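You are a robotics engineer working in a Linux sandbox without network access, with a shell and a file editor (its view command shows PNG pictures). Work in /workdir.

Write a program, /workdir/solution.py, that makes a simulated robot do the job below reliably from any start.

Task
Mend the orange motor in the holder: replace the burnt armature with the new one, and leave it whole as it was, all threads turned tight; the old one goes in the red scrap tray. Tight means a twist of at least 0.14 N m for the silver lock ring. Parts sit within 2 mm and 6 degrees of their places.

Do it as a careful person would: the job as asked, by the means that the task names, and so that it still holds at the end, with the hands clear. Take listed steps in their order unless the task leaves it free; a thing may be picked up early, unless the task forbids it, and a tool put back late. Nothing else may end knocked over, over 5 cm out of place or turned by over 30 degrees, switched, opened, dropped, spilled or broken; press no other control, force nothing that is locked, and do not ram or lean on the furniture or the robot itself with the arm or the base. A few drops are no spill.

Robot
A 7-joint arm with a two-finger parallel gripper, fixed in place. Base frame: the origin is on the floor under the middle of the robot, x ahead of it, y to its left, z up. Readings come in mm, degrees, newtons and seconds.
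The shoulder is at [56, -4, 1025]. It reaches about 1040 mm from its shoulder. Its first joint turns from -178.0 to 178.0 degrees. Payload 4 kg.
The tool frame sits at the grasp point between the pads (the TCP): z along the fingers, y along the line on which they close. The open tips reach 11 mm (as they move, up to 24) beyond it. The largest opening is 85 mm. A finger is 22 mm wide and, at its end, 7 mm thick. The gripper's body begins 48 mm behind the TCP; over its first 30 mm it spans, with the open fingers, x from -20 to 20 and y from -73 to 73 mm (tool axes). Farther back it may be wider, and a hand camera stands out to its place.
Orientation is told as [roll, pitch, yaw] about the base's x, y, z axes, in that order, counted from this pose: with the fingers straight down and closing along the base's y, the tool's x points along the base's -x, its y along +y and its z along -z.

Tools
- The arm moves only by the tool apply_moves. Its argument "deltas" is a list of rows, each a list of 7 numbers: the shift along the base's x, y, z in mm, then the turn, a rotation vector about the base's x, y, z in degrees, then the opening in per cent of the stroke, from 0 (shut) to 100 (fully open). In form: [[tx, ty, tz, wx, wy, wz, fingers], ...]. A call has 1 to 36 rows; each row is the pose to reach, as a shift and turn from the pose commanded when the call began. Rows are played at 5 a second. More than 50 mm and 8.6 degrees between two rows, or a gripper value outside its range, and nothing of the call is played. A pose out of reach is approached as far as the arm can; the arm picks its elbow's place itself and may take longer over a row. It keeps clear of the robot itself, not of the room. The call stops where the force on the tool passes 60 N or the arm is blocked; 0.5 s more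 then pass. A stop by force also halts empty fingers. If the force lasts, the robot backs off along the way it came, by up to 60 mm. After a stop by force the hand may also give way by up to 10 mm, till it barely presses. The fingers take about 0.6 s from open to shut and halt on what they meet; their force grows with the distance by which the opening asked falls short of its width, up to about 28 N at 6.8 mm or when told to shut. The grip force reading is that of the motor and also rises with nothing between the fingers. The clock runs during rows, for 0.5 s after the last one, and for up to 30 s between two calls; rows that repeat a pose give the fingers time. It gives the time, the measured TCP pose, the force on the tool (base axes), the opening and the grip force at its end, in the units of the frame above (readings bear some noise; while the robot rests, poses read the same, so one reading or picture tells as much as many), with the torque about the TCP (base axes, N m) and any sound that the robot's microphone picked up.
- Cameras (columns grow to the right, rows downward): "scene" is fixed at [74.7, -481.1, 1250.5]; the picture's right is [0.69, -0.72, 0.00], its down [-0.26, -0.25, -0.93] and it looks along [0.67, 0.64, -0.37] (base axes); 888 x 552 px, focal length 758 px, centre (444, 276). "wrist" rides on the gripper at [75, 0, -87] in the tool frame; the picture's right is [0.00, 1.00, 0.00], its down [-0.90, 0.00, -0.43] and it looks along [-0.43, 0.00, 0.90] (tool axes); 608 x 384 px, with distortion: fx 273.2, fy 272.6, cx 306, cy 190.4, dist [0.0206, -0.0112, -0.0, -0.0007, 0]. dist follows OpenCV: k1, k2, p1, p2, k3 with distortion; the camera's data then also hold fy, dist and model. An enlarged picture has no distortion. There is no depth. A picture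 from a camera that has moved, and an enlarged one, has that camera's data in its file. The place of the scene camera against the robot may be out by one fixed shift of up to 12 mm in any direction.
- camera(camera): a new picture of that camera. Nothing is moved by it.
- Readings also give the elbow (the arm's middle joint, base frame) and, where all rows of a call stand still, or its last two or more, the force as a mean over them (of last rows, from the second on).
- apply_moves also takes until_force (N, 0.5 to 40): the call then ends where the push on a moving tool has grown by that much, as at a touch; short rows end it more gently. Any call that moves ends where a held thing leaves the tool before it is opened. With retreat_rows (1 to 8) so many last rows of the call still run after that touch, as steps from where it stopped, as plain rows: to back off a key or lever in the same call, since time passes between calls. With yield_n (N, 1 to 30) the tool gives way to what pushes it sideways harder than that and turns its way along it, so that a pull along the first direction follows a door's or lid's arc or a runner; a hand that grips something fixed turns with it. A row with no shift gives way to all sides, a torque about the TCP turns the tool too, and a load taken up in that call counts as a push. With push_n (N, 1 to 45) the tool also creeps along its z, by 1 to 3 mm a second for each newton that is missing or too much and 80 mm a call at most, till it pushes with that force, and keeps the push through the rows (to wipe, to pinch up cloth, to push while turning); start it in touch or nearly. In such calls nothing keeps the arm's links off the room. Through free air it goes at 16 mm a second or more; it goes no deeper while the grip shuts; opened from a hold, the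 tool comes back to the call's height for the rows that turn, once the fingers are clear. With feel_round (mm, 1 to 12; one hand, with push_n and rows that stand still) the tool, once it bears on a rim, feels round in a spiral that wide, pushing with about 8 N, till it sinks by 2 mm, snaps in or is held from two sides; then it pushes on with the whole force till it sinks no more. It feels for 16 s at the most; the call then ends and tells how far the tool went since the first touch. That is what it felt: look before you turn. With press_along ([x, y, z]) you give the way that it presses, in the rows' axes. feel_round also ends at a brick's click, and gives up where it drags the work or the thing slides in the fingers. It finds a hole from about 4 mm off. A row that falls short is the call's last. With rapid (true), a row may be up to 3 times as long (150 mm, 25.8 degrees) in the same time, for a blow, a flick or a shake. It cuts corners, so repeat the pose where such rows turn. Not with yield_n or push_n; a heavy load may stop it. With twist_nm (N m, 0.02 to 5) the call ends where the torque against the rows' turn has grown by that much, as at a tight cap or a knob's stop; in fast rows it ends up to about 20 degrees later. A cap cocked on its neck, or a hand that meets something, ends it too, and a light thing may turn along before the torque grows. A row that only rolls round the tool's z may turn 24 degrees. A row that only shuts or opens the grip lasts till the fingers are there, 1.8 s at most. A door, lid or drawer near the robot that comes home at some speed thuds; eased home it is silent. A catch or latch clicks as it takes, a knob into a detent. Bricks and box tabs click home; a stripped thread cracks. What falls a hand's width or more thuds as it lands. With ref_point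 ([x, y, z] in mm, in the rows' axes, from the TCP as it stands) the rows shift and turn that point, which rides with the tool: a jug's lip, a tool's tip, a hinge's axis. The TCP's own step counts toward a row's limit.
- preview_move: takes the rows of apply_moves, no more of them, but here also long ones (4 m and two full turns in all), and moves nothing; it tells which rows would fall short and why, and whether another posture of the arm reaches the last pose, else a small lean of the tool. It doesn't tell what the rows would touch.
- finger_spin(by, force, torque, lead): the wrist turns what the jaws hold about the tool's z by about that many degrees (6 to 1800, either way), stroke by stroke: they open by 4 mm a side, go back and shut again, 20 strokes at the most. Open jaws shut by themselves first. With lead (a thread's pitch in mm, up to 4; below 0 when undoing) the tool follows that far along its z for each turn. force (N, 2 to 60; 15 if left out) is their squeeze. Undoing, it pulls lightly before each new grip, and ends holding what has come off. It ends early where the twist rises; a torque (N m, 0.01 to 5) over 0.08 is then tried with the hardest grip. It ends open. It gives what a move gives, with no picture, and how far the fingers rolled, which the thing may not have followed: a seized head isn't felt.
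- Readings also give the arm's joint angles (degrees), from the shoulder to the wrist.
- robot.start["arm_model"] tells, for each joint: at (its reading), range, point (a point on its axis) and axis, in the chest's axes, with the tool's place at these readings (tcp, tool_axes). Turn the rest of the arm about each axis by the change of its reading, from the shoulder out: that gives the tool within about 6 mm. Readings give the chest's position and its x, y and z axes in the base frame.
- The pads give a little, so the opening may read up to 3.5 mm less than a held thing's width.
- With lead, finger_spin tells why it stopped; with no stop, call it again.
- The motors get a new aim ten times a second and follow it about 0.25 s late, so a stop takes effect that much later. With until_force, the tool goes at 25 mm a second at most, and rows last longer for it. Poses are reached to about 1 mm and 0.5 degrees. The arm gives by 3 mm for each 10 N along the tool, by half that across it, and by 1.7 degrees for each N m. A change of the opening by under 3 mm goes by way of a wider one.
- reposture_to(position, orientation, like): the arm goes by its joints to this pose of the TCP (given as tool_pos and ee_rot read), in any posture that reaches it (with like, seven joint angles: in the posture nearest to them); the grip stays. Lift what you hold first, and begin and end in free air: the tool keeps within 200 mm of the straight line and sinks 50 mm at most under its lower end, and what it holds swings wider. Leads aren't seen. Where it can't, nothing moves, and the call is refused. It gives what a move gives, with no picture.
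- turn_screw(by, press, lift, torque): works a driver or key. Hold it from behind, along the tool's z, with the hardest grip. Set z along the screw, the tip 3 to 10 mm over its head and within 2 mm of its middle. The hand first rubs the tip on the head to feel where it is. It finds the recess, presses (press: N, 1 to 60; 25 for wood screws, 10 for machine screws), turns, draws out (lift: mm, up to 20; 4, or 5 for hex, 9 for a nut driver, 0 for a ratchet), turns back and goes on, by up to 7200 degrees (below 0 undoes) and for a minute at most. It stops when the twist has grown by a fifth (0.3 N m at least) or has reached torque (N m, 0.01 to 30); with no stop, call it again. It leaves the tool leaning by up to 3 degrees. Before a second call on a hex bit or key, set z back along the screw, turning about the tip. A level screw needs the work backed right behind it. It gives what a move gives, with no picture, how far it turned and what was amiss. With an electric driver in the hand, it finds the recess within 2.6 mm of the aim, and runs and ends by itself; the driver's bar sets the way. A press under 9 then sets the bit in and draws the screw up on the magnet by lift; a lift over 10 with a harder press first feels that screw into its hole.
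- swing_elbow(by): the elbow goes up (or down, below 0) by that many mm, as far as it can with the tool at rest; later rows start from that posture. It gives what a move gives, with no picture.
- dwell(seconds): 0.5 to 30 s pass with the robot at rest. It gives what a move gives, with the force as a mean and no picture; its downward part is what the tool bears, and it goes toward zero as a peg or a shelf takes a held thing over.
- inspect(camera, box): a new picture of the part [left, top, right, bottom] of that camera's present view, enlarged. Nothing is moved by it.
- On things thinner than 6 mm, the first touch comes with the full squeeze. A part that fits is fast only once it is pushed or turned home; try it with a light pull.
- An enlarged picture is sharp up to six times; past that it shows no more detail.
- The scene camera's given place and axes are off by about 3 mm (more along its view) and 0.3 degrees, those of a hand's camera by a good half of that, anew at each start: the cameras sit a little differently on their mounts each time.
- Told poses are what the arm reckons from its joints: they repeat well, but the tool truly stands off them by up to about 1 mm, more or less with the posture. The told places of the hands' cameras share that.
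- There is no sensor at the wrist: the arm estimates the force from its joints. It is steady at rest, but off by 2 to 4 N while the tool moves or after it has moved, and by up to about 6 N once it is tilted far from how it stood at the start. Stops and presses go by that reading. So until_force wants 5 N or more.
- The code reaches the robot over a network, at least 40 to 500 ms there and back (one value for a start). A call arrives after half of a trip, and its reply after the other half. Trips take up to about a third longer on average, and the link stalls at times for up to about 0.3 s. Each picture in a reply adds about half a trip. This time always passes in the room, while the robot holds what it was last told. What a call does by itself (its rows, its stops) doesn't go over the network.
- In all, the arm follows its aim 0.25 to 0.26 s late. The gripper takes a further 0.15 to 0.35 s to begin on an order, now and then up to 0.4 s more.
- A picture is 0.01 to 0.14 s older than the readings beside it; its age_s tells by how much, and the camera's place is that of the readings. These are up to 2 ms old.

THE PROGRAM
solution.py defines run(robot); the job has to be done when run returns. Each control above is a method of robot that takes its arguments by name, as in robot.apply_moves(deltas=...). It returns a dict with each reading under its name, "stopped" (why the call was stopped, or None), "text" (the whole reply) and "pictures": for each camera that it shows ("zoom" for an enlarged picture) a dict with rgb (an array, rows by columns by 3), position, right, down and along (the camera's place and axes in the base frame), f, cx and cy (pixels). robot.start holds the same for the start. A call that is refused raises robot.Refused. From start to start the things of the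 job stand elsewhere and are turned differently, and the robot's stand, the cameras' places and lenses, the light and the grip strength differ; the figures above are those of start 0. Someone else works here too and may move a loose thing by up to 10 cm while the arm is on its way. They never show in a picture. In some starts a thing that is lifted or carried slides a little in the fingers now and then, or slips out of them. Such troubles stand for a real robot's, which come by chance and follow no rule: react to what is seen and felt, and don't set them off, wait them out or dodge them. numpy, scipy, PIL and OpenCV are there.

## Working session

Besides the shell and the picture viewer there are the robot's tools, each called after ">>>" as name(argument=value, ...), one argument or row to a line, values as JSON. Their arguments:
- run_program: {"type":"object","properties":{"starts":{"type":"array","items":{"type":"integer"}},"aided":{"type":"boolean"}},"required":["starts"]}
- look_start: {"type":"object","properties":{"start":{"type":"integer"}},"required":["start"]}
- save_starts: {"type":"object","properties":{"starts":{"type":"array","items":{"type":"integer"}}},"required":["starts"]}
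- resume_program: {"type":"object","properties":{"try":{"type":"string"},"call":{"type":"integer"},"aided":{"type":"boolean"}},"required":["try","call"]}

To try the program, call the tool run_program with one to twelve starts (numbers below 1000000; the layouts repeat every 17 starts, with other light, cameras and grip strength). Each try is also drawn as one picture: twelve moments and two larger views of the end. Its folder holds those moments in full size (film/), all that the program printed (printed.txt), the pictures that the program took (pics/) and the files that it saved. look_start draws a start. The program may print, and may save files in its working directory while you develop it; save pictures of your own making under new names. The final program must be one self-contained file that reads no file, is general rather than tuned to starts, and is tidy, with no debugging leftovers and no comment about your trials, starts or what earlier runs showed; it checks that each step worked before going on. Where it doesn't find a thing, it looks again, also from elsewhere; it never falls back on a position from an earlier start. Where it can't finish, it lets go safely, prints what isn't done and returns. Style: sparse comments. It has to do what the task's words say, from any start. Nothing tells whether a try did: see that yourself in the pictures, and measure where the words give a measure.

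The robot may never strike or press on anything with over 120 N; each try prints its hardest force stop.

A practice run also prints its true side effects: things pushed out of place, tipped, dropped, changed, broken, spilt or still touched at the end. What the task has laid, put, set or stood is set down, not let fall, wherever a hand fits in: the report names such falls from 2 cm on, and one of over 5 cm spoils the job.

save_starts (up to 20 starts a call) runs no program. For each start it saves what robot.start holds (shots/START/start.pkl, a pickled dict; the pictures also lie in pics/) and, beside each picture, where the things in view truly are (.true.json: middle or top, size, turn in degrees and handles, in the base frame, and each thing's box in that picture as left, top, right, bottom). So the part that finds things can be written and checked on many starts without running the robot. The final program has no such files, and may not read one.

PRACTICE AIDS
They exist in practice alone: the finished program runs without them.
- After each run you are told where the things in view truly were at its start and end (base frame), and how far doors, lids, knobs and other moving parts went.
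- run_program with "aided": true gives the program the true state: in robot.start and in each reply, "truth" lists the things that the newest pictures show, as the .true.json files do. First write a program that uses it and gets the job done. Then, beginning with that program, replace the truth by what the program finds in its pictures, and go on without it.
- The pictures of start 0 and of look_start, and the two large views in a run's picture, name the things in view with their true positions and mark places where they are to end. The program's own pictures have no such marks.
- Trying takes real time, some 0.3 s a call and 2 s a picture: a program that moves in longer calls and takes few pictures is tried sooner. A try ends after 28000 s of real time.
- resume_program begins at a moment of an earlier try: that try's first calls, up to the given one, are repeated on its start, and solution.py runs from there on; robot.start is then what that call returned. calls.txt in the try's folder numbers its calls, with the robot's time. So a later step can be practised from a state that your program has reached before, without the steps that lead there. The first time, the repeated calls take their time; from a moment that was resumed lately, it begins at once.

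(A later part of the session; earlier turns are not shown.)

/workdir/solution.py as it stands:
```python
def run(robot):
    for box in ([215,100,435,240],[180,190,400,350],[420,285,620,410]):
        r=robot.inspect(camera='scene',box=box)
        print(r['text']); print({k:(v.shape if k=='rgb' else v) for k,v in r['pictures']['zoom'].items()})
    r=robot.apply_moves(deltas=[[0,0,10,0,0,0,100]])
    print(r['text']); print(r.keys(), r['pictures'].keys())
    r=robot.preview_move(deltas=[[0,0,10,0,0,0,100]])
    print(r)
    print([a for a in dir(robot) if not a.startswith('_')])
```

View /workdir/v.png

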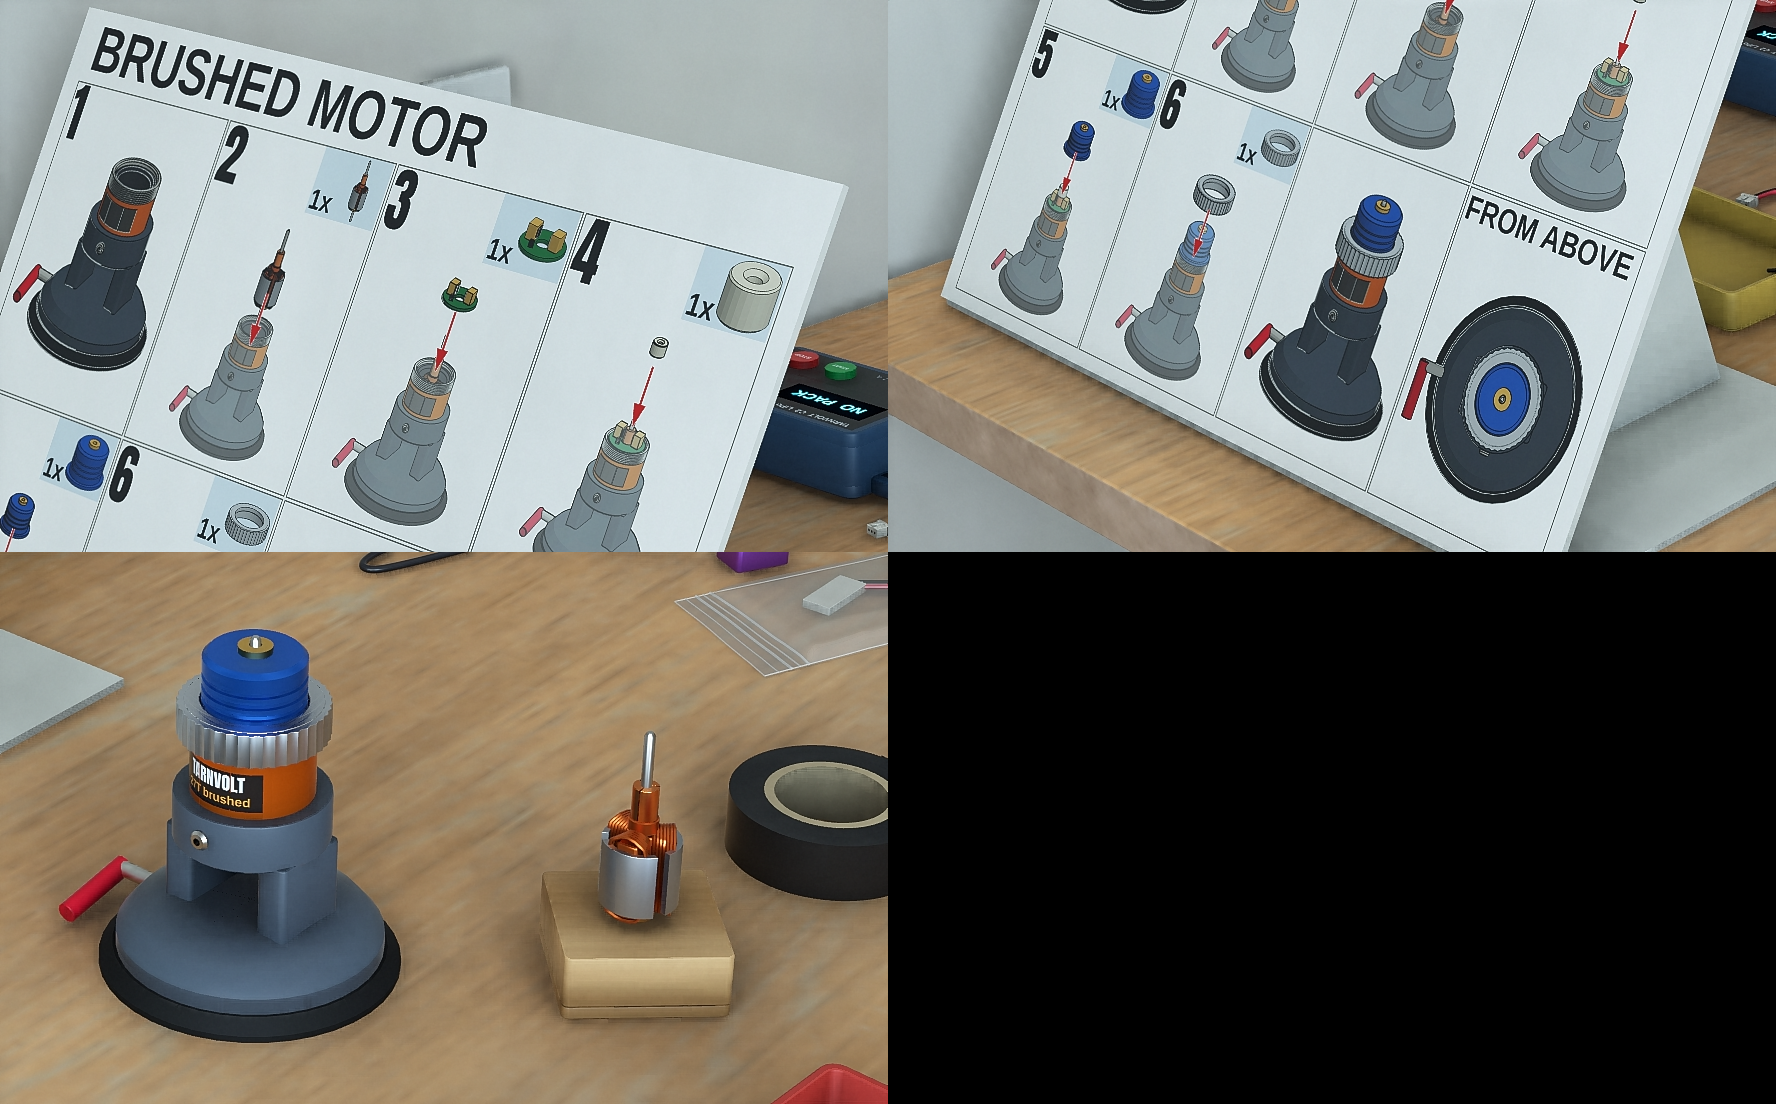

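```bash
cd /workdir; mkdir -p dev; cat > dev/base.py <<'E'
import numpy as np
from scipy.spatial.transform import Rotation as Rot

DOWN = np.diag([-1.0, 1.0, -1.0])


def tip_reach(width):
    """How far the finger tips stand beyond the TCP at this opening."""
    return 10.6 + np.sqrt(57.14 ** 2 - (width / 2 - 4.93) ** 2) - 43.05


def upright(yaw):
    return Rot.from_euler('z', yaw, degrees=True).as_matrix() @ DOWN


def wrap(a, period=360.0):
    return (a + period / 2) % period - period / 2


class Arm:
    def __init__(self, robot):
        self.robot = robot
        self.grip = 100.0
        self.take(robot.start)

    def take(self, r):
        if 'tool_pos' in r:
            self.r = r
            self.pos = np.array(r['tool_pos'], float)
            self.R = Rot.from_euler('xyz', r['ee_rot'], degrees=True).as_matrix() @ DOWN
            self.yaw = r['ee_rot'][2]
            self.width = r['width']
            self.force = np.array(r['contact_force'], float)
            self.q = np.array(r['joint angles'], float)
        return r

    def rows(self, deltas, **kw):
        r = self.take(self.robot.apply_moves(deltas=[[float(v) for v in d] for d in deltas], **kw))
        self.grip = deltas[-1][6]
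        return r

    def turn_for(self, yaw, pos=None):
        """The turn about the vertical to this yaw that keeps the last joint in its range."""
        pos = self.pos if pos is None else pos
        swing = np.degrees(np.arctan2(pos[1], pos[0] - 56) - np.arctan2(self.pos[1], self.pos[0] - 56))
        d = wrap(yaw - self.yaw)
        return min((d - 360, d, d + 360), key=lambda t: abs(self.q[6] + t - swing))

    def go(self, pos, yaw=None, opening=None, step=30.0, hold=1, **kw):
        pos = np.asarray(pos, float)
        turn = 0.0 if yaw is None else self.turn_for(yaw, pos)
        yaw = self.yaw + turn
        grip = self.grip if opening is None else float(np.clip(opening / 0.85, 0, 100))
        while True:
            shift = pos - self.pos
            turn = wrap(yaw - self.yaw) if abs(turn) < 170 else turn
            part = min(1.0, 160.0 / max(abs(turn), 1e-6))
            lean = Rot.from_matrix(upright(self.yaw) @ self.R.T).as_rotvec()
            n = int(max(1, np.ceil(np.linalg.norm(shift) * part / step), np.ceil((abs(turn) * part + np.degrees(np.linalg.norm(lean))) / 8.0)))
            if n > 34:
                part *= 34 / n
                n = 34
            out = []
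            for k in range(1, n + 1):
                s = k / n
                w = Rot.from_euler('z', turn * part * s, degrees=True) * Rot.from_rotvec(lean * s)
                out.append([*(shift * part * s), *np.degrees(w.as_rotvec()), grip])
            r = self.rows(out + out[-1:] * hold, **kw)
            if part >= 1 or r['stopped']:
                return r
            turn *= 1 - part

    def jaws(self, opening, n=4):
        return self.rows([[0, 0, 0, 0, 0, 0, float(np.clip(opening / 0.85, 0, 100))]] * n)

    def say(self, tag=''):
        r = self.r
        print(f"{tag:14s} t={r['clock']} pos={r['tool_pos']} rot={r['ee_rot']} F={r['contact_force']} T={r['wrist_torque']} w={r['width']} gf={r['grip_force']} q7={self.q[6]}", r['stopped'] or '')

    def zoom(self, point, span):
        c = self.pos + self.R @ np.array([75, 0, -87.0])
        v = self.R.T @ (np.asarray(point, float) - c)
        x, y, z = v[1], v @ [-0.9026, 0, -0.4304], v @ [-0.4304, 0, 0.9026]
        u, w = 306 + 273.2 * x / z, 190.4 + 273.2 * y / z
        h = 273.2 * span / 2 / z
        box = [max(0, u - h * 1.58), max(0, w - h), min(608, u + h * 1.58), min(384, w + h)]
        r = self.robot.inspect(camera='wrist', box=[int(round(b)) for b in box])
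        self.last = r
        return r['pictures']['zoom']

    def scene_zoom(self, point, span):
        c = self.robot.start['pictures'].get('scene') or self.robot.camera(camera='scene')['pictures']['scene']
        v = np.asarray(point, float) - c['position']
        z = v @ c['along']
        u, w = c['cx'] + c['f'] * (v @ c['right']) / z, c['cy'] + c['f'] * (v @ c['down']) / z
        h = c['f'] * span / 2 / z
        r = self.robot.inspect(camera='scene', box=[int(round(b)) for b in (u - 1.6 * h, w - h, u + 1.6 * h, w + h)])
        self.last = r
        return r['pictures']['zoom']


def show(r):
    for t in r.get('truth', []):
        if 'centre' in t:
            print('   T', t['name'], t['centre'], t['size'], 'yaw', t['yaw'], 'tilt', t['tilt'], t['foot_top_z'])
E
cat > dev/mk.sh <<'E'
#!/bin/bash
cd /workdir; cat "$@" > solution.py
E
cat > dev/sheet.py <<'E'
import sys,glob
from PIL import Image,ImageDraw
def sheet(files,cols=3,w=608,out='/workdir/v.png'):
    ims=[Image.open(f).convert('RGB') for f in files]
    h=int(w*384/608)
    rows=(len(ims)+cols-1)//cols
    S=Image.new('RGB',(w*min(cols,len(ims)),h*rows))
    for k,(f,a) in enumerate(zip(files,ims)):
        s=min(w/a.width,h/a.height); a=a.resize((int(a.width*s),int(a.height*s)),Image.LANCZOS)
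        ImageDraw.Draw(a).text((3,3),f.split('/')[-1][:-4],fill=(255,255,0))
        S.paste(a,((k%cols)*w,(k//cols)*h))
    S.save(out)
if __name__=='__main__':
    d=sorted(glob.glob('/workdir/runs/*'))[-1] if sys.argv[1]=='last' else glob.glob(f'/workdir/runs/{sys.argv[1]}*')[0]
    f=sorted(glob.glob(d+'/pics/*.png')); f=[x for x in f if not x.split('/')[-1].startswith('000')]
    if len(sys.argv)>4: f=eval('f['+sys.argv[4]+']') if ':' in sys.argv[4] else [x for x in f if int(x.split('/')[-1].split('_')[0]) in eval('['+sys.argv[4]+']')]
    print(d,len(f)); sheet(f,int(sys.argv[2]),int(sys.argv[3]))
E
chmod +x dev/mk.sh
cat > dev/e1.py <<'E'

def run(robot):
    a = Arm(robot)
    M = np.array([580.0, 5.0, 0])
    Z = np.array([0, 0, 1.0])
    a.say('start')
    a.go(M + 960 * Z, 90); a.say('above')
    for k in range(3):
        a.go(M + 900 * Z, 90); a.say('fine')
    a.zoom(M + 850 * Z, 60)
    for k in range(2):
        a.go(M + 858 * Z, 90); a.say('ring')
    robot.camera(camera='wrist')
    a.zoom(M + 850 * Z, 60)
    r = a.take(robot.finger_spin(by=-720, force=30, lead=-1.0)); print(r['text']); show(r)
    a.zoom(M + 850 * Z, 60); show(a.last)
    a.scene_zoom(M + 850 * Z, 130)
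E
dev/mk.sh dev/base.py dev/e1.py
```

```text
(no output)
```

>>> run_program(
  starts=[1],
  aided=true,
)

```text
start 1: the program crashed; ended at 73 s after 10 calls; force stops 0; side effects: none; picture: runs/004_start1/film.png
truly, at the start (base frame, mm): new armature middle [647.0, -83.0, 802.0], turned -56.0 degrees; blue end bell middle [580.0, 5.0, 851.0], turned -90.0 degrees; silver lock ring middle [580.0, 5.0, 840.0], turned -90.0 degrees; red scrap tray top [560.0, -230.0, 764.0], turned -93.0 degrees; red scrap tray middle [560.0, -230.0, 772.0], turned -93.0 degrees; beech block middle [647.0, -83.0, 770.0], turned -48.0 degrees
truly, at the end (base frame, mm): new armature middle [647.0, -83.0, 802.0], turned -56.0 degrees; blue end bell middle [580.0, 5.0, 851.0], turned -90.0 degrees; silver lock ring middle [580.0, 5.0, 842.0], turned -91.0 degrees; burnt armature middle [580.0, 5.0, 829.0], turned -90.0 degrees; red scrap tray top [560.0, -230.0, 764.0], turned -93.0 degrees; beech block middle [647.0, -83.0, 770.0], turned -48.0 degrees; insulating tape middle [745.0, -90.0, 769.0], turned 90.0 degrees; red scrap tray middle [560.0, -230.0, 772.0], turned -93.0 degrees; servo extension lead middle [859.0, 123.0, 761.0]; flat parts box lid middle [893.0, -66.0, 773.0], turned to -0.0 degrees (shut 0.0, open 170.0); flat parts box middle [893.0, -66.0, 765.0], turned 114.0 degrees; corner zip bag middle [845.0, 185.0, 761.0], turned 90.0 degrees; fan bag middle [893.0, -15.0, 762.0], turned 90.0 degrees; silver can motor middle [897.0, 80.0, 767.0], turned -10.0 degrees; purple speed controller middle [906.0, 34.0, 765.0], turned 62.0 degrees; motor leaflet middle [586.0, 353.0, 893.0], turned -90.0 degrees
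truly, parts that move: flat parts box lid turns from 0 (shut) to 170 (open) degrees: -0 at the start, -0 to -0 on the way, -0 at the end
, 0.0, 90.0] F=[-0.2, 0.6, -1.0] T=[0.01, -0.25, 0.1] w=85.1 gf=0.0 q7=-88.5 
fine           t=4.7 pos=[580.3, 4.8, 899.7] rot=[0.1, 0.0, 89.9] F=[-1.6, 0.5, -0.8] T=[-0.1, -0.13, -0.05] w=85.1 gf=0.0 q7=-88.1 
fine           t=5.8 pos=[580.5, 4.8, 900.1] rot=[0.0, 0.0, 89.9] F=[-1.5, 0.6, -0.8] T=[-0.05, -0.14, -0.01] w=85.1 gf=0.1 q7=-88.1 
fine           t=6.9 pos=[580.4, 4.8, 900.0] rot=[0.0, 0.0, 89.9] F=[-1.5, 0.5, -0.8] T=[-0.04, -0.13, -0.03] w=85.1 gf=0.1 q7=-88.1 
ring           t=8.5 pos=[580.1, 5.3, 858.2] rot=[0.1, 0.0, 90.4] F=[-0.1, -0.4, -0.4] T=[0.06, -0.05, 0.04] w=85.1 gf=0.0 q7=-87.4 
ring           t=9.6 pos=[580.0, 5.3, 858.2] rot=[0.1, 0.0, 89.9] F=[-0.2, -0.2, -0.6] T=[-0.05, -0.12, 0.02] w=85.1 gf=0.2 q7=-87.8 
clock: 72.8
tool_pos: [580.2, 5.0, 860.2]
ee_rot: [-0.5, -0.1, -90.0]
contact_force: [-0.4, -0.6, 0.3]
mean force: [-0.39, -0.63, 0.1]
wrist_torque: [0.27, -0.18, -0.16]
width: 66.6
grip_force: 0.1
joint angles: [-16.5, 43.0, -29.4, 85.2, 23.2, 58.4, 71.2]
elbow: [330.9, -86.9, 1335.0]
chest position: [-0.0, -0.1, 1024.7]
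chest axes: [[1.0, 0.0, 0.0], [0.0, 1.0, 0.0], [0.0, 0.0, 1.0]]
fingers rolled: -720.0
strokes: 5
   T new armature [647.0, -83.0, 802.0] [23.0, 23.0, 73.0] yaw -56.0 tilt 0 [766.0, 839.0]
   T blue end bell [580.0, 5.0, 851.0] [35.0, 35.0, 22.0] yaw -90.0 tilt 0 [840.0, 863.0]
   T silver lock ring [580.0, 5.0, 842.0] [44.0, 44.0, 10.0] yaw -91.0 tilt 0 [837.0, 847.0]
   T burnt armature [580.0, 5.0, 829.0] [23.0, 23.0, 73.0] yaw -90.0 tilt 0 [792.0, 865.0]
   T beech block [647.0, -83.0, 770.0] [48.0, 48.0, 20.0] yaw -48.0 tilt 0 [760.0, 780.0]
   T insulating tape [745.0, -90.0, 769.0] [62.0, 62.0, 19.0] yaw 90.0 tilt 0 [760.0, 779.0]
   T red scrap tray [560.0, -230.0, 772.0] [135.0, 100.0, 24.0] yaw -93.0 tilt 0 [760.0, 784.0]
Traceback (most recent call last):
  File "solution.py", line 120, in run
    r = a.take(robot.finger_spin(by=-720, force=30, lead=-1.0)); print(r['text']); show(r)
                                                                                   ~~~~^^^
  File "solution.py", line 105, in show
    print('   T', t['name'], t['centre'], t['size'], 'yaw', t['yaw'], 'tilt', t['tilt'], t['foot_top_z'])
                                          ~^^^^^^^^
KeyError: 'size'
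```

```bash
cd /workdir; d=$(ls -d runs/* | tail -1); cat $d/printed.txt; cat $d/calls.txt; python3 dev/sheet.py last 3 608
```

```text
start          t=0.0 pos=[409.9, -208.3, 1122.1] rot=[0.0, 0.0, 0.0] F=[0.0, 0.0, 0.0] T=[0.0, 0.0, 0.0] w=85.1 gf=0.0 q7=-142.7 
above          t=3.2 pos=[579.0, 5.3, 960.0] rot=[-0.1, 0.0, 90.0] F=[-0.2, 0.6, -1.0] T=[0.01, -0.25, 0.1] w=85.1 gf=0.0 q7=-88.5 
fine           t=4.7 pos=[580.3, 4.8, 899.7] rot=[0.1, 0.0, 89.9] F=[-1.6, 0.5, -0.8] T=[-0.1, -0.13, -0.05] w=85.1 gf=0.0 q7=-88.1 
fine           t=5.8 pos=[580.5, 4.8, 900.1] rot=[0.0, 0.0, 89.9] F=[-1.5, 0.6, -0.8] T=[-0.05, -0.14, -0.01] w=85.1 gf=0.1 q7=-88.1 
fine           t=6.9 pos=[580.4, 4.8, 900.0] rot=[0.0, 0.0, 89.9] F=[-1.5, 0.5, -0.8] T=[-0.04, -0.13, -0.03] w=85.1 gf=0.1 q7=-88.1 
ring           t=8.5 pos=[580.1, 5.3, 858.2] rot=[0.1, 0.0, 90.4] F=[-0.1, -0.4, -0.4] T=[0.06, -0.05, 0.04] w=85.1 gf=0.0 q7=-87.4 
ring           t=9.6 pos=[580.0, 5.3, 858.2] rot=[0.1, 0.0, 89.9] F=[-0.2, -0.2, -0.6] T=[-0.05, -0.12, 0.02] w=85.1 gf=0.2 q7=-87.8 
clock: 72.8
tool_pos: [580.2, 5.0, 860.2]
ee_rot: [-0.5, -0.1, -90.0]
contact_force: [-0.4, -0.6, 0.3]
mean force: [-0.39, -0.63, 0.1]
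wrist_torque: [0.27, -0.18, -0.16]
width: 66.6
grip_force: 0.1
joint angles: [-16.5, 43.0, -29.4, 85.2, 23.2, 58.4, 71.2]
elbow: [330.9, -86.9, 1335.0]
chest position: [-0.0, -0.1, 1024.7]
chest axes: [[1.0, 0.0, 0.0], [0.0, 1.0, 0.0], [0.0, 0.0, 1.0]]
fingers rolled: -720.0
strokes: 5
   T new armature [647.0, -83.0, 802.0] [23.0, 23.0, 73.0] yaw -56.0 tilt 0 [766.0, 839.0]
   T blue end bell [580.0, 5.0, 851.0] [35.0, 35.0, 22.0] yaw -90.0 tilt 0 [840.0, 863.0]
   T silver lock ring [580.0, 5.0, 842.0] [44.0, 44.0, 10.0] yaw -91.0 tilt 0 [837.0, 847.0]
   T burnt armature [580.0, 5.0, 829.0] [23.0, 23.0, 73.0] yaw -90.0 tilt 0 [792.0, 865.0]
   T beech block [647.0, -83.0, 770.0] [48.0, 48.0, 20.0] yaw -48.0 tilt 0 [760.0, 780.0]
   T insulating tape [745.0, -90.0, 769.0] [62.0, 62.0, 19.0] yaw 90.0 tilt 0 [760.0, 779.0]
   T red scrap tray [560.0, -230.0, 772.0] [135.0, 100.0, 24.0] yaw -93.0 tilt 0 [760.0, 784.0]
Traceback (most recent call last):
  File "solution.py", line 120, in run
    r = a.take(robot.finger_spin(by=-720, force=30, lead=-1.0)); print(r['text']); show(r)
                                                                                   ~~~~^^^
  File "solution.py", line 105, in show
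    print('   T', t['name'], t['centre'], t['size'], 'yaw', t['yaw'], 'tilt', t['tilt'], t['foot_top_z'])
                                          ~^^^^^^^^
KeyError: 'size'
1 3.2 s apply_moves
2 4.7 s apply_moves
3 5.8 s apply_moves
4 6.9 s apply_moves
5 7.1 s inspect
6 8.5 s apply_moves
7 9.6 s apply_moves
8 9.7 s camera
9 10.1 s inspect
10 72.8 s finger_spin
/workdir/runs/004_start1 3
```

View /workdir/v.png

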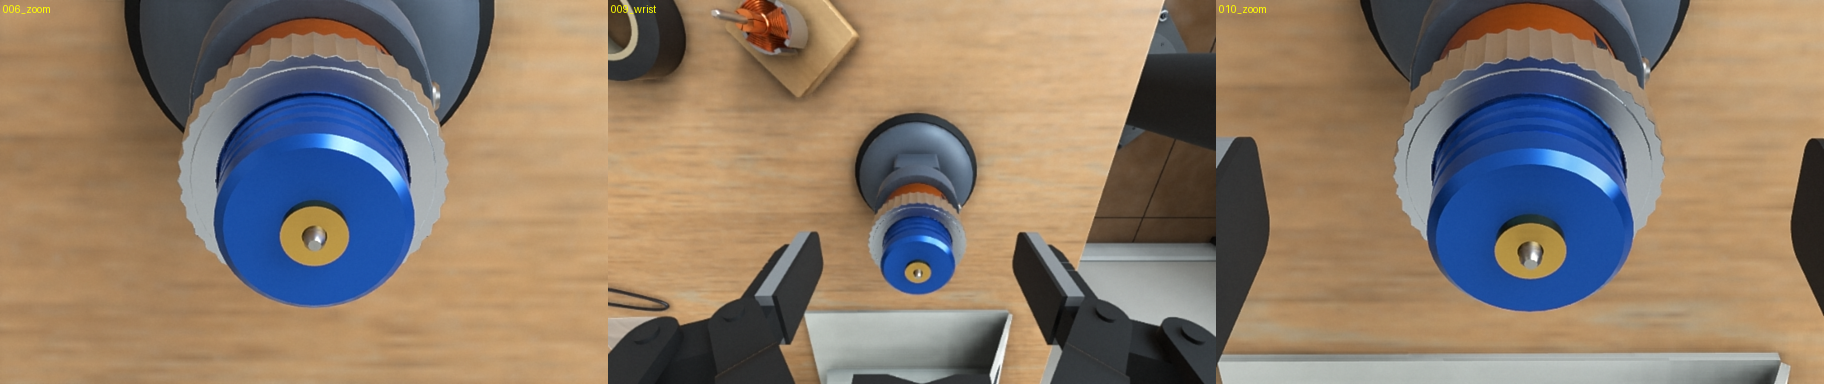

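```bash
cd /workdir; python3 - <<'E'
s=open('dev/base.py').read()
i=s.index('def show(r)')
s=s[:i]+'''def show(r, names=('armature', 'bell', 'ring', 'brush', 'spacer', 'washer', 'plate')):
    for t in r.get('truth', []):
        if 'size' in t and 'centre' in t and any(n in t['name'] for n in names):
            print('   T', t['name'], t['centre'], t['size'], 'yaw', t.get('yaw'), 'tilt', t.get('tilt'), t.get('foot_top_z'))


def brief(r):
    skip = ('chest', 'elbow', 'joint', 'clock', 'tool_pos', 'ee_rot', 'contact_force', 'wrist_torque', 'width', 'grip_force')
    print('   >', ' | '.join(l for l in r['text'].splitlines() if not l.startswith(skip)))
'''
open('dev/base.py','w').write(s)
E
cat > dev/e2.py <<'E'

def run(robot):
    a = Arm(robot)
    M = np.array([580.0, 5.0, 0])
    Z = np.array([0, 0, 1.0])
    r = a.take(robot.finger_spin(by=-1440, force=30, lead=-1.0)); a.say('spin'); brief(r); show(r); print(list(r))
    a.zoom(M + 850 * Z, 60)
    a.scene_zoom(M + 850 * Z, 130)
E
dev/mk.sh dev/base.py dev/e2.py
```

```text
(no output)
```

>>> resume_program(
  try="004_start1",
  call=10,
  aided=true,
)

```text
start 1: the program ran to its end; ended at 116 s after 4 calls; force stops 0; side effects: lock ring is still touched; picture: runs/005_start1/film.png
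truly, at the start (base frame, mm): new armature middle [647.0, -83.0, 802.0], turned -56.0 degrees; blue end bell middle [580.0, 5.0, 851.0], turned -90.0 degrees; silver lock ring middle [580.0, 5.0, 840.0], turned -90.0 degrees; red scrap tray top [560.0, -230.0, 764.0], turned -93.0 degrees; red scrap tray middle [560.0, -230.0, 772.0], turned -93.0 degrees; beech block middle [647.0, -83.0, 770.0], turned -48.0 degrees
truly, at the end (base frame, mm): new armature middle [647.0, -83.0, 802.0], turned -56.0 degrees; blue end bell middle [580.0, 5.0, 851.0], turned -90.0 degrees; silver lock ring middle [580.0, 5.0, 848.0], turned 18.0 degrees; burnt armature middle [580.0, 5.0, 829.0], turned -90.0 degrees; red scrap tray top [560.0, -230.0, 764.0], turned -93.0 degrees; beech block middle [647.0, -83.0, 770.0], turned -48.0 degrees; insulating tape middle [745.0, -90.0, 769.0], turned 90.0 degrees; red scrap tray middle [560.0, -230.0, 772.0], turned -93.0 degrees; servo extension lead middle [859.0, 123.0, 761.0]; flat parts box lid middle [893.0, -66.0, 773.0], turned to -0.0 degrees (shut 0.0, open 170.0); flat parts box middle [893.0, -66.0, 765.0], turned 114.0 degrees; corner zip bag middle [845.0, 185.0, 761.0], turned 90.0 degrees; fan bag middle [893.0, -15.0, 762.0], turned 90.0 degrees; silver can motor middle [897.0, 80.0, 767.0], turned -10.0 degrees; purple speed controller middle [906.0, 34.0, 765.0], turned 62.0 degrees; bare-ended red wire middle [898.0, 92.0, 762.0]
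truly, parts that move: flat parts box lid turns from 0 (shut) to 170 (open) degrees: -0 at the start, -0 to -0 on the way, -0 at the end
spin           t=115.3 pos=[579.7, 4.9, 867.1] rot=[-0.4, 0.2, 19.9] F=[-0.5, 0.5, -0.3] T=[-0.01, -0.19, -0.43] w=44.2 gf=25.9 q7=167.1 it has come off its thread and is still held
   > fingers rolled: -470.0 | strokes: 4 | stopped: it has come off its thread and is still held
   T new armature [647.0, -83.0, 802.0] [23.0, 23.0, 73.0] yaw -56.0 tilt 0 [766.0, 839.0]
   T blue end bell [580.0, 5.0, 851.0] [35.0, 35.0, 22.0] yaw -90.0 tilt 0 [840.0, 863.0]
   T silver lock ring [580.0, 5.0, 849.0] [44.0, 44.0, 10.0] yaw 18.0 tilt 0 [843.0, 854.0]
['stopped', 'text', 'clock', 'tool_pos', 'ee_rot', 'contact_force', 'wrist_torque', 'width', 'grip_force', 'joint angles', 'elbow', 'chest position', 'chest axes', 'fingers rolled', 'strokes', 'truth', 'pictures']
```

```bash
cd /workdir; cat > dev/e3.py <<'E'

def run(robot):
    a = Arm(robot); a.grip = 0
    M = np.array([580.0, 5.0, 0])
    Z = np.array([0, 0, 1.0])
    a.go(M + 905 * Z, step=10); a.say('up')
    a.zoom(a.pos - 18 * Z, 70); show(a.last)
    P = np.array([520.0, -90, 0])
    a.go(P + 905 * Z, 90); a.go(P + 795 * Z, 90); a.say('low')
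    r = a.go(P + 775 * Z, 90, step=2, until_force=6); a.say('touch'); brief(r); show(r)
    r = a.jaws(60); a.say('open'); show(r)
    a.zoom(a.pos - 18 * Z, 70)
    a.go(P + 905 * Z, 90); a.go(M + 905 * Z, 90)
    a.go(M + 871 * Z, 90); a.go(M + 871 * Z, 90); a.say('bell')
    a.zoom(M + 850 * Z, 60)
    a.scene_zoom(M + 850 * Z, 100)
    r = a.jaws(0); a.say('shut'); show(r)
    r = a.go(M + 880 * Z, step=2); a.say('up'); brief(r); show(r)
    r = a.go(M + 915 * Z, step=5); a.say('up'); brief(r); show(r)
    a.zoom(a.pos - 18 * Z, 60); show(a.last)
    a.scene_zoom(M + 865 * Z, 100); show(a.last)
    P = np.array([510.0, -20, 0])
    a.go(P + 915 * Z, 90); a.go(P + 800 * Z, 90); a.say('low')
    r = a.go(P + 780 * Z, 90, step=2, until_force=6); a.say('touch'); brief(r); show(r)
    r = a.jaws(60); a.say('open'); show(r)
    a.go(P + 905 * Z, 90)
    for yaw in (90, 135, 180):
        a.go(M + 880 * Z, yaw, 85); a.say('look')
        a.zoom(M + 845 * Z, 50); show(a.last)
E
dev/mk.sh dev/base.py dev/e3.py
```

```text
(no output)
```

>>> resume_program(
  try="005_start1",
  call=11,
  aided=true,
)

```text
start 1: the program ran to its end; ended at 163 s after 32 calls; force stops 0; side effects: none; picture: runs/006_start1/film.png
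truly, at the start (base frame, mm): new armature middle [647.0, -83.0, 802.0], turned -56.0 degrees; blue end bell middle [580.0, 5.0, 851.0], turned -90.0 degrees; silver lock ring middle [580.0, 5.0, 840.0], turned -90.0 degrees; red scrap tray top [560.0, -230.0, 764.0], turned -93.0 degrees; red scrap tray middle [560.0, -230.0, 772.0], turned -93.0 degrees; beech block middle [647.0, -83.0, 770.0], turned -48.0 degrees
truly, at the end (base frame, mm): new armature middle [647.0, -83.0, 802.0], turned -56.0 degrees; green brush plate middle [580.0, 5.0, 843.0], turned -90.0 degrees; cream shaft spacer middle [580.0, 5.0, 852.0], turned -90.0 degrees; blue end bell middle [510.0, -19.0, 771.0], turned -90.0 degrees; silver lock ring middle [520.0, -90.0, 765.0], turned 88.0 degrees; burnt armature middle [580.0, 5.0, 829.0], turned -90.0 degrees; red scrap tray top [560.0, -230.0, 764.0], turned -93.0 degrees; beech block middle [647.0, -83.0, 770.0], turned -48.0 degrees; insulating tape middle [745.0, -90.0, 769.0], turned 90.0 degrees; red scrap tray middle [560.0, -230.0, 772.0], turned -93.0 degrees; servo extension lead middle [859.0, 123.0, 761.0]; flat parts box lid middle [893.0, -66.0, 773.0], turned to -0.0 degrees (shut 0.0, open 170.0); flat parts box middle [893.0, -66.0, 765.0], turned 114.0 degrees; corner zip bag middle [845.0, 185.0, 761.0], turned 90.0 degrees; fan bag middle [893.0, -15.0, 762.0], turned 90.0 degrees; silver can motor middle [897.0, 80.0, 767.0], turned -10.0 degrees
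truly, parts that move: flat parts box lid turns from 0 (shut) to 170 (open) degrees: -0 at the start, -0 to -0 on the way, -0 at the end
30.0, 30.0, 10.0] yaw -90.0 tilt 0 [837.0, 848.0]
   T cream shaft spacer [580.0, 5.0, 852.0] [12.0, 12.0, 8.0] yaw -90.0 tilt 0 [848.0, 856.0]
   T blue end bell [510.0, -19.0, 771.0] [35.0, 35.0, 22.0] yaw -90.0 tilt 0 [760.0, 782.0]
   T silver lock ring [520.0, -90.0, 765.0] [44.0, 44.0, 10.0] yaw 88.0 tilt 0 [760.0, 770.0]
   T burnt armature [580.0, 5.0, 829.0] [23.0, 23.0, 73.0] yaw -90.0 tilt 0 [792.0, 865.0]
look           t=157.6 pos=[579.9, 5.9, 879.4] rot=[-0.1, -0.2, 90.0] F=[-0.5, 0.4, -0.1] T=[-0.07, -0.1, -0.04] w=85.1 gf=0.1 q7=-79.6 
   T new armature [647.0, -83.0, 802.0] [23.0, 23.0, 73.0] yaw -56.0 tilt 0 [766.0, 839.0]
   T green brush plate [580.0, 5.0, 843.0] [30.0, 30.0, 10.0] yaw -90.0 tilt 0 [837.0, 848.0]
   T cream shaft spacer [580.0, 5.0, 852.0] [12.0, 12.0, 8.0] yaw -90.0 tilt 0 [848.0, 856.0]
   T blue end bell [510.0, -19.0, 771.0] [35.0, 35.0, 22.0] yaw -90.0 tilt 0 [760.0, 782.0]
   T silver lock ring [520.0, -90.0, 765.0] [44.0, 44.0, 10.0] yaw 88.0 tilt 0 [760.0, 770.0]
   T burnt armature [580.0, 5.0, 829.0] [23.0, 23.0, 73.0] yaw -90.0 tilt 0 [792.0, 865.0]
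look           t=160.0 pos=[580.5, 4.4, 880.7] rot=[0.0, -0.1, 135.1] F=[-0.9, 0.1, -0.2] T=[-0.11, -0.04, -0.12] w=85.1 gf=0.1 q7=-41.1 
   T new armature [647.0, -83.0, 802.0] [23.0, 23.0, 73.0] yaw -56.0 tilt 0 [766.0, 839.0]
   T green brush plate [580.0, 5.0, 843.0] [30.0, 30.0, 10.0] yaw -90.0 tilt 0 [837.0, 848.0]
   T cream shaft spacer [580.0, 5.0, 852.0] [12.0, 12.0, 8.0] yaw -90.0 tilt 0 [848.0, 856.0]
   T blue end bell [510.0, -19.0, 771.0] [35.0, 35.0, 22.0] yaw -90.0 tilt 0 [760.0, 782.0]
   T silver lock ring [520.0, -90.0, 765.0] [44.0, 44.0, 10.0] yaw 88.0 tilt 0 [760.0, 770.0]
   T burnt armature [580.0, 5.0, 829.0] [23.0, 23.0, 73.0] yaw -90.0 tilt 0 [792.0, 865.0]
look           t=162.4 pos=[580.1, 5.3, 879.5] rot=[0.1, -0.1, -180.0] F=[-1.7, 0.4, 0.0] T=[-0.07, -0.19, -0.2] w=85.1 gf=0.0 q7=-3.2 
   T new armature [647.0, -83.0, 802.0] [23.0, 23.0, 73.0] yaw -56.0 tilt 0 [766.0, 839.0]
   T green brush plate [580.0, 5.0, 843.0] [30.0, 30.0, 10.0] yaw -90.0 tilt 0 [837.0, 848.0]
   T cream shaft spacer [580.0, 5.0, 852.0] [12.0, 12.0, 8.0] yaw -90.0 tilt 0 [848.0, 856.0]
   T blue end bell [510.0, -19.0, 771.0] [35.0, 35.0, 22.0] yaw -90.0 tilt 0 [760.0, 782.0]
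   T silver lock ring [520.0, -90.0, 765.0] [44.0, 44.0, 10.0] yaw 88.0 tilt 0 [760.0, 770.0]
   T burnt armature [580.0, 5.0, 829.0] [23.0, 23.0, 73.0] yaw -90.0 tilt 0 [792.0, 865.0]
```

```bash
cd /workdir; d=$(ls -d runs/* | tail -1); cat $d/printed.txt | grep -v "new armature"; cat runs/005_start1/calls.txt | tail -5; python3 dev/sheet.py last 3 608
```

```text
up             t=117.0 pos=[580.2, 5.4, 904.9] rot=[0.0, 0.4, 19.9] F=[-0.3, 0.8, -1.0] T=[-0.14, -0.03, -0.06] w=44.2 gf=25.7 q7=169.4 
   T blue end bell [580.0, 5.0, 851.0] [35.0, 35.0, 22.0] yaw -90.0 tilt 0 [840.0, 863.0]
   T silver lock ring [580.0, 5.0, 886.0] [44.0, 44.0, 10.0] yaw 18.0 tilt 1 [881.0, 892.0]
   T burnt armature [580.0, 5.0, 829.0] [23.0, 23.0, 73.0] yaw -90.0 tilt 0 [792.0, 865.0]
low            t=128.4 pos=[519.5, -89.5, 794.0] rot=[0.0, 0.1, 89.8] F=[-1.6, 0.8, -1.2] T=[0.01, -0.38, -0.14] w=44.2 gf=25.6 q7=-65.8 
touch          t=130.8 pos=[519.5, -89.8, 783.7] rot=[0.0, 0.1, 89.8] F=[-1.5, 0.4, 0.1] T=[-0.02, -0.35, -0.1] w=44.2 gf=25.7 q7=-65.4 stopped in row 9: the force on the tool changed by as much as was asked; the commanded pose now lies on the row's line, as far along as the tool got
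   > stopped in row 9: the force on the tool changed by as much as was asked; the commanded pose now lies on the row's line, as far along as the tool got
   T blue end bell [580.0, 5.0, 851.0] [35.0, 35.0, 22.0] yaw -90.0 tilt 0 [840.0, 863.0]
   T silver lock ring [519.0, -90.0, 765.0] [44.0, 44.0, 10.0] yaw 88.0 tilt 0 [760.0, 771.0]
   T burnt armature [580.0, 5.0, 829.0] [23.0, 23.0, 73.0] yaw -90.0 tilt 0 [792.0, 865.0]
open           t=132.7 pos=[519.6, -89.8, 783.6] rot=[0.0, 0.1, 89.8] F=[-1.2, 0.6, -0.3] T=[-0.05, -0.37, -0.12] w=60.5 gf=0.1 q7=-65.4 
   T blue end bell [580.0, 5.0, 851.0] [35.0, 35.0, 22.0] yaw -90.0 tilt 0 [840.0, 863.0]
   T silver lock ring [520.0, -90.0, 765.0] [44.0, 44.0, 10.0] yaw 88.0 tilt 0 [760.0, 770.0]
   T burnt armature [580.0, 5.0, 829.0] [23.0, 23.0, 73.0] yaw -90.0 tilt 0 [792.0, 865.0]
bell           t=139.0 pos=[579.7, 5.3, 871.5] rot=[0.1, 0.5, 89.7] F=[-1.7, 0.0, -0.6] T=[0.0, -0.28, 0.01] w=60.2 gf=0.0 q7=-80.7 
shut           t=141.9 pos=[580.2, 4.8, 871.0] rot=[0.4, 0.2, 89.8] F=[-1.1, 0.3, -1.0] T=[-0.08, -0.12, -0.11] w=30.1 gf=25.3 q7=-80.4 
   T blue end bell [580.0, 5.0, 851.0] [35.0, 35.0, 22.0] yaw -90.0 tilt 0 [840.0, 863.0]
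   T silver lock ring [520.0, -90.0, 765.0] [44.0, 44.0, 10.0] yaw 88.0 tilt 0 [760.0, 770.0]
   T burnt armature [580.0, 5.0, 829.0] [23.0, 23.0, 73.0] yaw -90.0 tilt 0 [792.0, 865.0]
up             t=143.8 pos=[579.7, 5.0, 880.7] rot=[0.0, -0.1, 89.8] F=[-0.6, 0.4, -0.1] T=[-0.07, -0.12, -0.12] w=30.1 gf=25.4 q7=-80.3 
   > 
   T blue end bell [580.0, 5.0, 861.0] [35.0, 35.0, 22.0] yaw -90.0 tilt 0 [850.0, 873.0]
   T silver lock ring [520.0, -90.0, 765.0] [44.0, 44.0, 10.0] yaw 88.0 tilt 0 [760.0, 770.0]
   T burnt armature [580.0, 5.0, 829.0] [23.0, 23.0, 73.0] yaw -90.0 tilt 0 [792.0, 865.0]
up             t=146.1 pos=[579.9, 4.8, 914.9] rot=[0.0, -0.1, 89.8] F=[-1.0, 0.2, -0.5] T=[-0.08, -0.29, -0.15] w=30.1 gf=26.2 q7=-81.0 
   > 
   T blue end bell [580.0, 5.0, 895.0] [35.0, 35.0, 22.0] yaw -90.0 tilt 0 [884.0, 907.0]
   T silver lock ring [520.0, -90.0, 765.0] [44.0, 44.0, 10.0] yaw 88.0 tilt 0 [760.0, 770.0]
   T burnt armature [580.0, 5.0, 829.0] [23.0, 23.0, 73.0] yaw -90.0 tilt 0 [792.0, 865.0]
   T green brush plate [580.0, 5.0, 843.0] [30.0, 30.0, 10.0] yaw -90.0 tilt 0 [837.0, 848.0]
   T cream shaft spacer [580.0, 5.0, 852.0] [12.0, 12.0, 8.0] yaw -90.0 tilt 0 [848.0, 856.0]
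   T blue end bell [580.0, 5.0, 895.0] [35.0, 35.0, 22.0] yaw -90.0 tilt 0 [884.0, 907.0]
   T silver lock ring [520.0, -90.0, 765.0] [44.0, 44.0, 10.0] yaw 88.0 tilt 0 [760.0, 770.0]
   T burnt armature [580.0, 5.0, 829.0] [23.0, 23.0, 73.0] yaw -90.0 tilt 0 [792.0, 865.0]
   T green brush plate [580.0, 5.0, 843.0] [30.0, 30.0, 10.0] yaw -90.0 tilt 0 [837.0, 848.0]
   T cream shaft spacer [580.0, 5.0, 852.0] [12.0, 12.0, 8.0] yaw -90.0 tilt 0 [848.0, 856.0]
   T blue end bell [580.0, 5.0, 895.0] [35.0, 35.0, 22.0] yaw -90.0 tilt 0 [884.0, 906.0]
   T silver lock ring [520.0, -90.0, 765.0] [44.0, 44.0, 10.0] yaw 88.0 tilt 0 [760.0, 770.0]
   T burnt armature [580.0, 5.0, 829.0] [23.0, 23.0, 73.0] yaw -90.0 tilt 0 [792.0, 865.0]
low            t=150.2 pos=[509.6, -20.3, 799.5] rot=[-0.1, -0.1, 89.8] F=[-0.4, 0.7, -1.2] T=[-0.04, -0.25, -0.04] w=30.1 gf=25.3 q7=-73.4 
touch          t=152.4 pos=[510.0, -19.9, 790.6] rot=[-0.1, 0.0, 89.7] F=[-0.3, -0.2, -0.3] T=[0.14, -0.08, 0.19] w=30.1 gf=25.7 q7=-73.1 stopped in row 8: the force on the tool changed by as much as was asked; the commanded pose now lies on the row's line, as far along as the tool got
   > stopped in row 8: the force on the tool changed by as much as was asked; the commanded pose now lies on the row's line, as far along as the tool got
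   T green brush plate [580.0, 5.0, 843.0] [30.0, 30.0, 10.0] yaw -90.0 tilt 0 [837.0, 848.0]
   T cream shaft spacer [580.0, 5.0, 852.0] [12.0, 12.0, 8.0] yaw -90.0 tilt 0 [848.0, 856.0]
   T blue end bell [510.0, -19.0, 771.0] [35.0, 35.0, 22.0] yaw -90.0 tilt 0 [760.0, 783.0]
   T silver lock ring [520.0, -90.0, 765.0] [44.0, 44.0, 10.0] yaw 88.0 tilt 0 [760.0, 770.0]
   T burnt armature [580.0, 5.0, 829.0] [23.0, 23.0, 73.0] yaw -90.0 tilt 0 [792.0, 865.0]
open           t=154.5 pos=[502.1, -21.5, 788.2] rot=[0.7, -0.1, 89.9] F=[-12.5, -3.9, -2.2] T=[0.18, -0.4, -0.06] w=57.6 gf=0.1 q7=-72.7 
   T green brush plate [580.0, 5.0, 843.0] [30.0, 30.0, 10.0] yaw -90.0 tilt 0 [837.0, 848.0]
   T cream shaft spacer [580.0, 5.0, 852.0] [12.0, 12.0, 8.0] yaw -90.0 tilt 0 [848.0, 856.0]
   T blue end bell [510.0, -19.0, 771.0] [35.0, 35.0, 22.0] yaw -90.0 tilt 0 [760.0, 782.0]
   T silver lock ring [520.0, -90.0, 765.0] [44.0, 44.0, 10.0] yaw 88.0 tilt 0 [760.0, 770.0]
   T burnt armature [580.0, 5.0, 829.0] [23.0, 23.0, 73.0] yaw -90.0 tilt 0 [792.0, 865.0]
look           t=157.6 pos=[579.9, 5.9, 879.4] rot=[-0.1, -0.2, 90.0] F=[-0.5, 0.4, -0.1] T=[-0.07, -0.1, -0.04] w=85.1 gf=0.1 q7=-79.6 
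   T green brush plate [580.0, 5.0, 843.0] [30.0, 30.0, 10.0] yaw -90.0 tilt 0 [837.0, 848.0]
   T cream shaft spacer [580.0, 5.0, 852.0] [12.0, 12.0, 8.0] yaw -90.0 tilt 0 [848.0, 856.0]
   T blue end bell [510.0, -19.0, 771.0] [35.0, 35.0, 22.0] yaw -90.0 tilt 0 [760.0, 782.0]
   T silver lock ring [520.0, -90.0, 765.0] [44.0, 44.0, 10.0] yaw 88.0 tilt 0 [760.0, 770.0]
   T burnt armature [580.0, 5.0, 829.0] [23.0, 23.0, 73.0] yaw -90.0 tilt 0 [792.0, 865.0]
look           t=160.0 pos=[580.5, 4.4, 880.7] rot=[0.0, -0.1, 135.1] F=[-0.9, 0.1, -0.2] T=[-0.11, -0.04, -0.12] w=85.1 gf=0.1 q7=-41.1 
   T green brush plate [580.0, 5.0, 843.0] [30.0, 30.0, 10.0] yaw -90.0 tilt 0 [837.0, 848.0]
   T cream shaft spacer [580.0, 5.0, 852.0] [12.0, 12.0, 8.0] yaw -90.0 tilt 0 [848.0, 856.0]
   T blue end bell [510.0, -19.0, 771.0] [35.0, 35.0, 22.0] yaw -90.0 tilt 0 [760.0, 782.0]
   T silver lock ring [520.0, -90.0, 765.0] [44.0, 44.0, 10.0] yaw 88.0 tilt 0 [760.0, 770.0]
   T burnt armature [580.0, 5.0, 829.0] [23.0, 23.0, 73.0] yaw -90.0 tilt 0 [792.0, 865.0]
look           t=162.4 pos=[580.1, 5.3, 879.5] rot=[0.1, -0.1, -180.0] F=[-1.7, 0.4, 0.0] T=[-0.07, -0.19, -0.2] w=85.1 gf=0.0 q7=-3.2 
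   T green brush plate [580.0, 5.0, 843.0] [30.0, 30.0, 10.0] yaw -90.0 tilt 0 [837.0, 848.0]
   T cream shaft spacer [580.0, 5.0, 852.0] [12.0, 12.0, 8.0] yaw -90.0 tilt 0 [848.0, 856.0]
   T blue end bell [510.0, -19.0, 771.0] [35.0, 35.0, 22.0] yaw -90.0 tilt 0 [760.0, 782.0]
   T silver lock ring [520.0, -90.0, 765.0] [44.0, 44.0, 10.0] yaw 88.0 tilt 0 [760.0, 770.0]
   T burnt armature [580.0, 5.0, 829.0] [23.0, 23.0, 73.0] yaw -90.0 tilt 0 [792.0, 865.0]
10 72.8 s finger_spin
11 115.3 s finger_spin
12 115.5 s inspect
13 115.8 s camera
14 116.1 s inspect
/workdir/runs/006_start1 11
```

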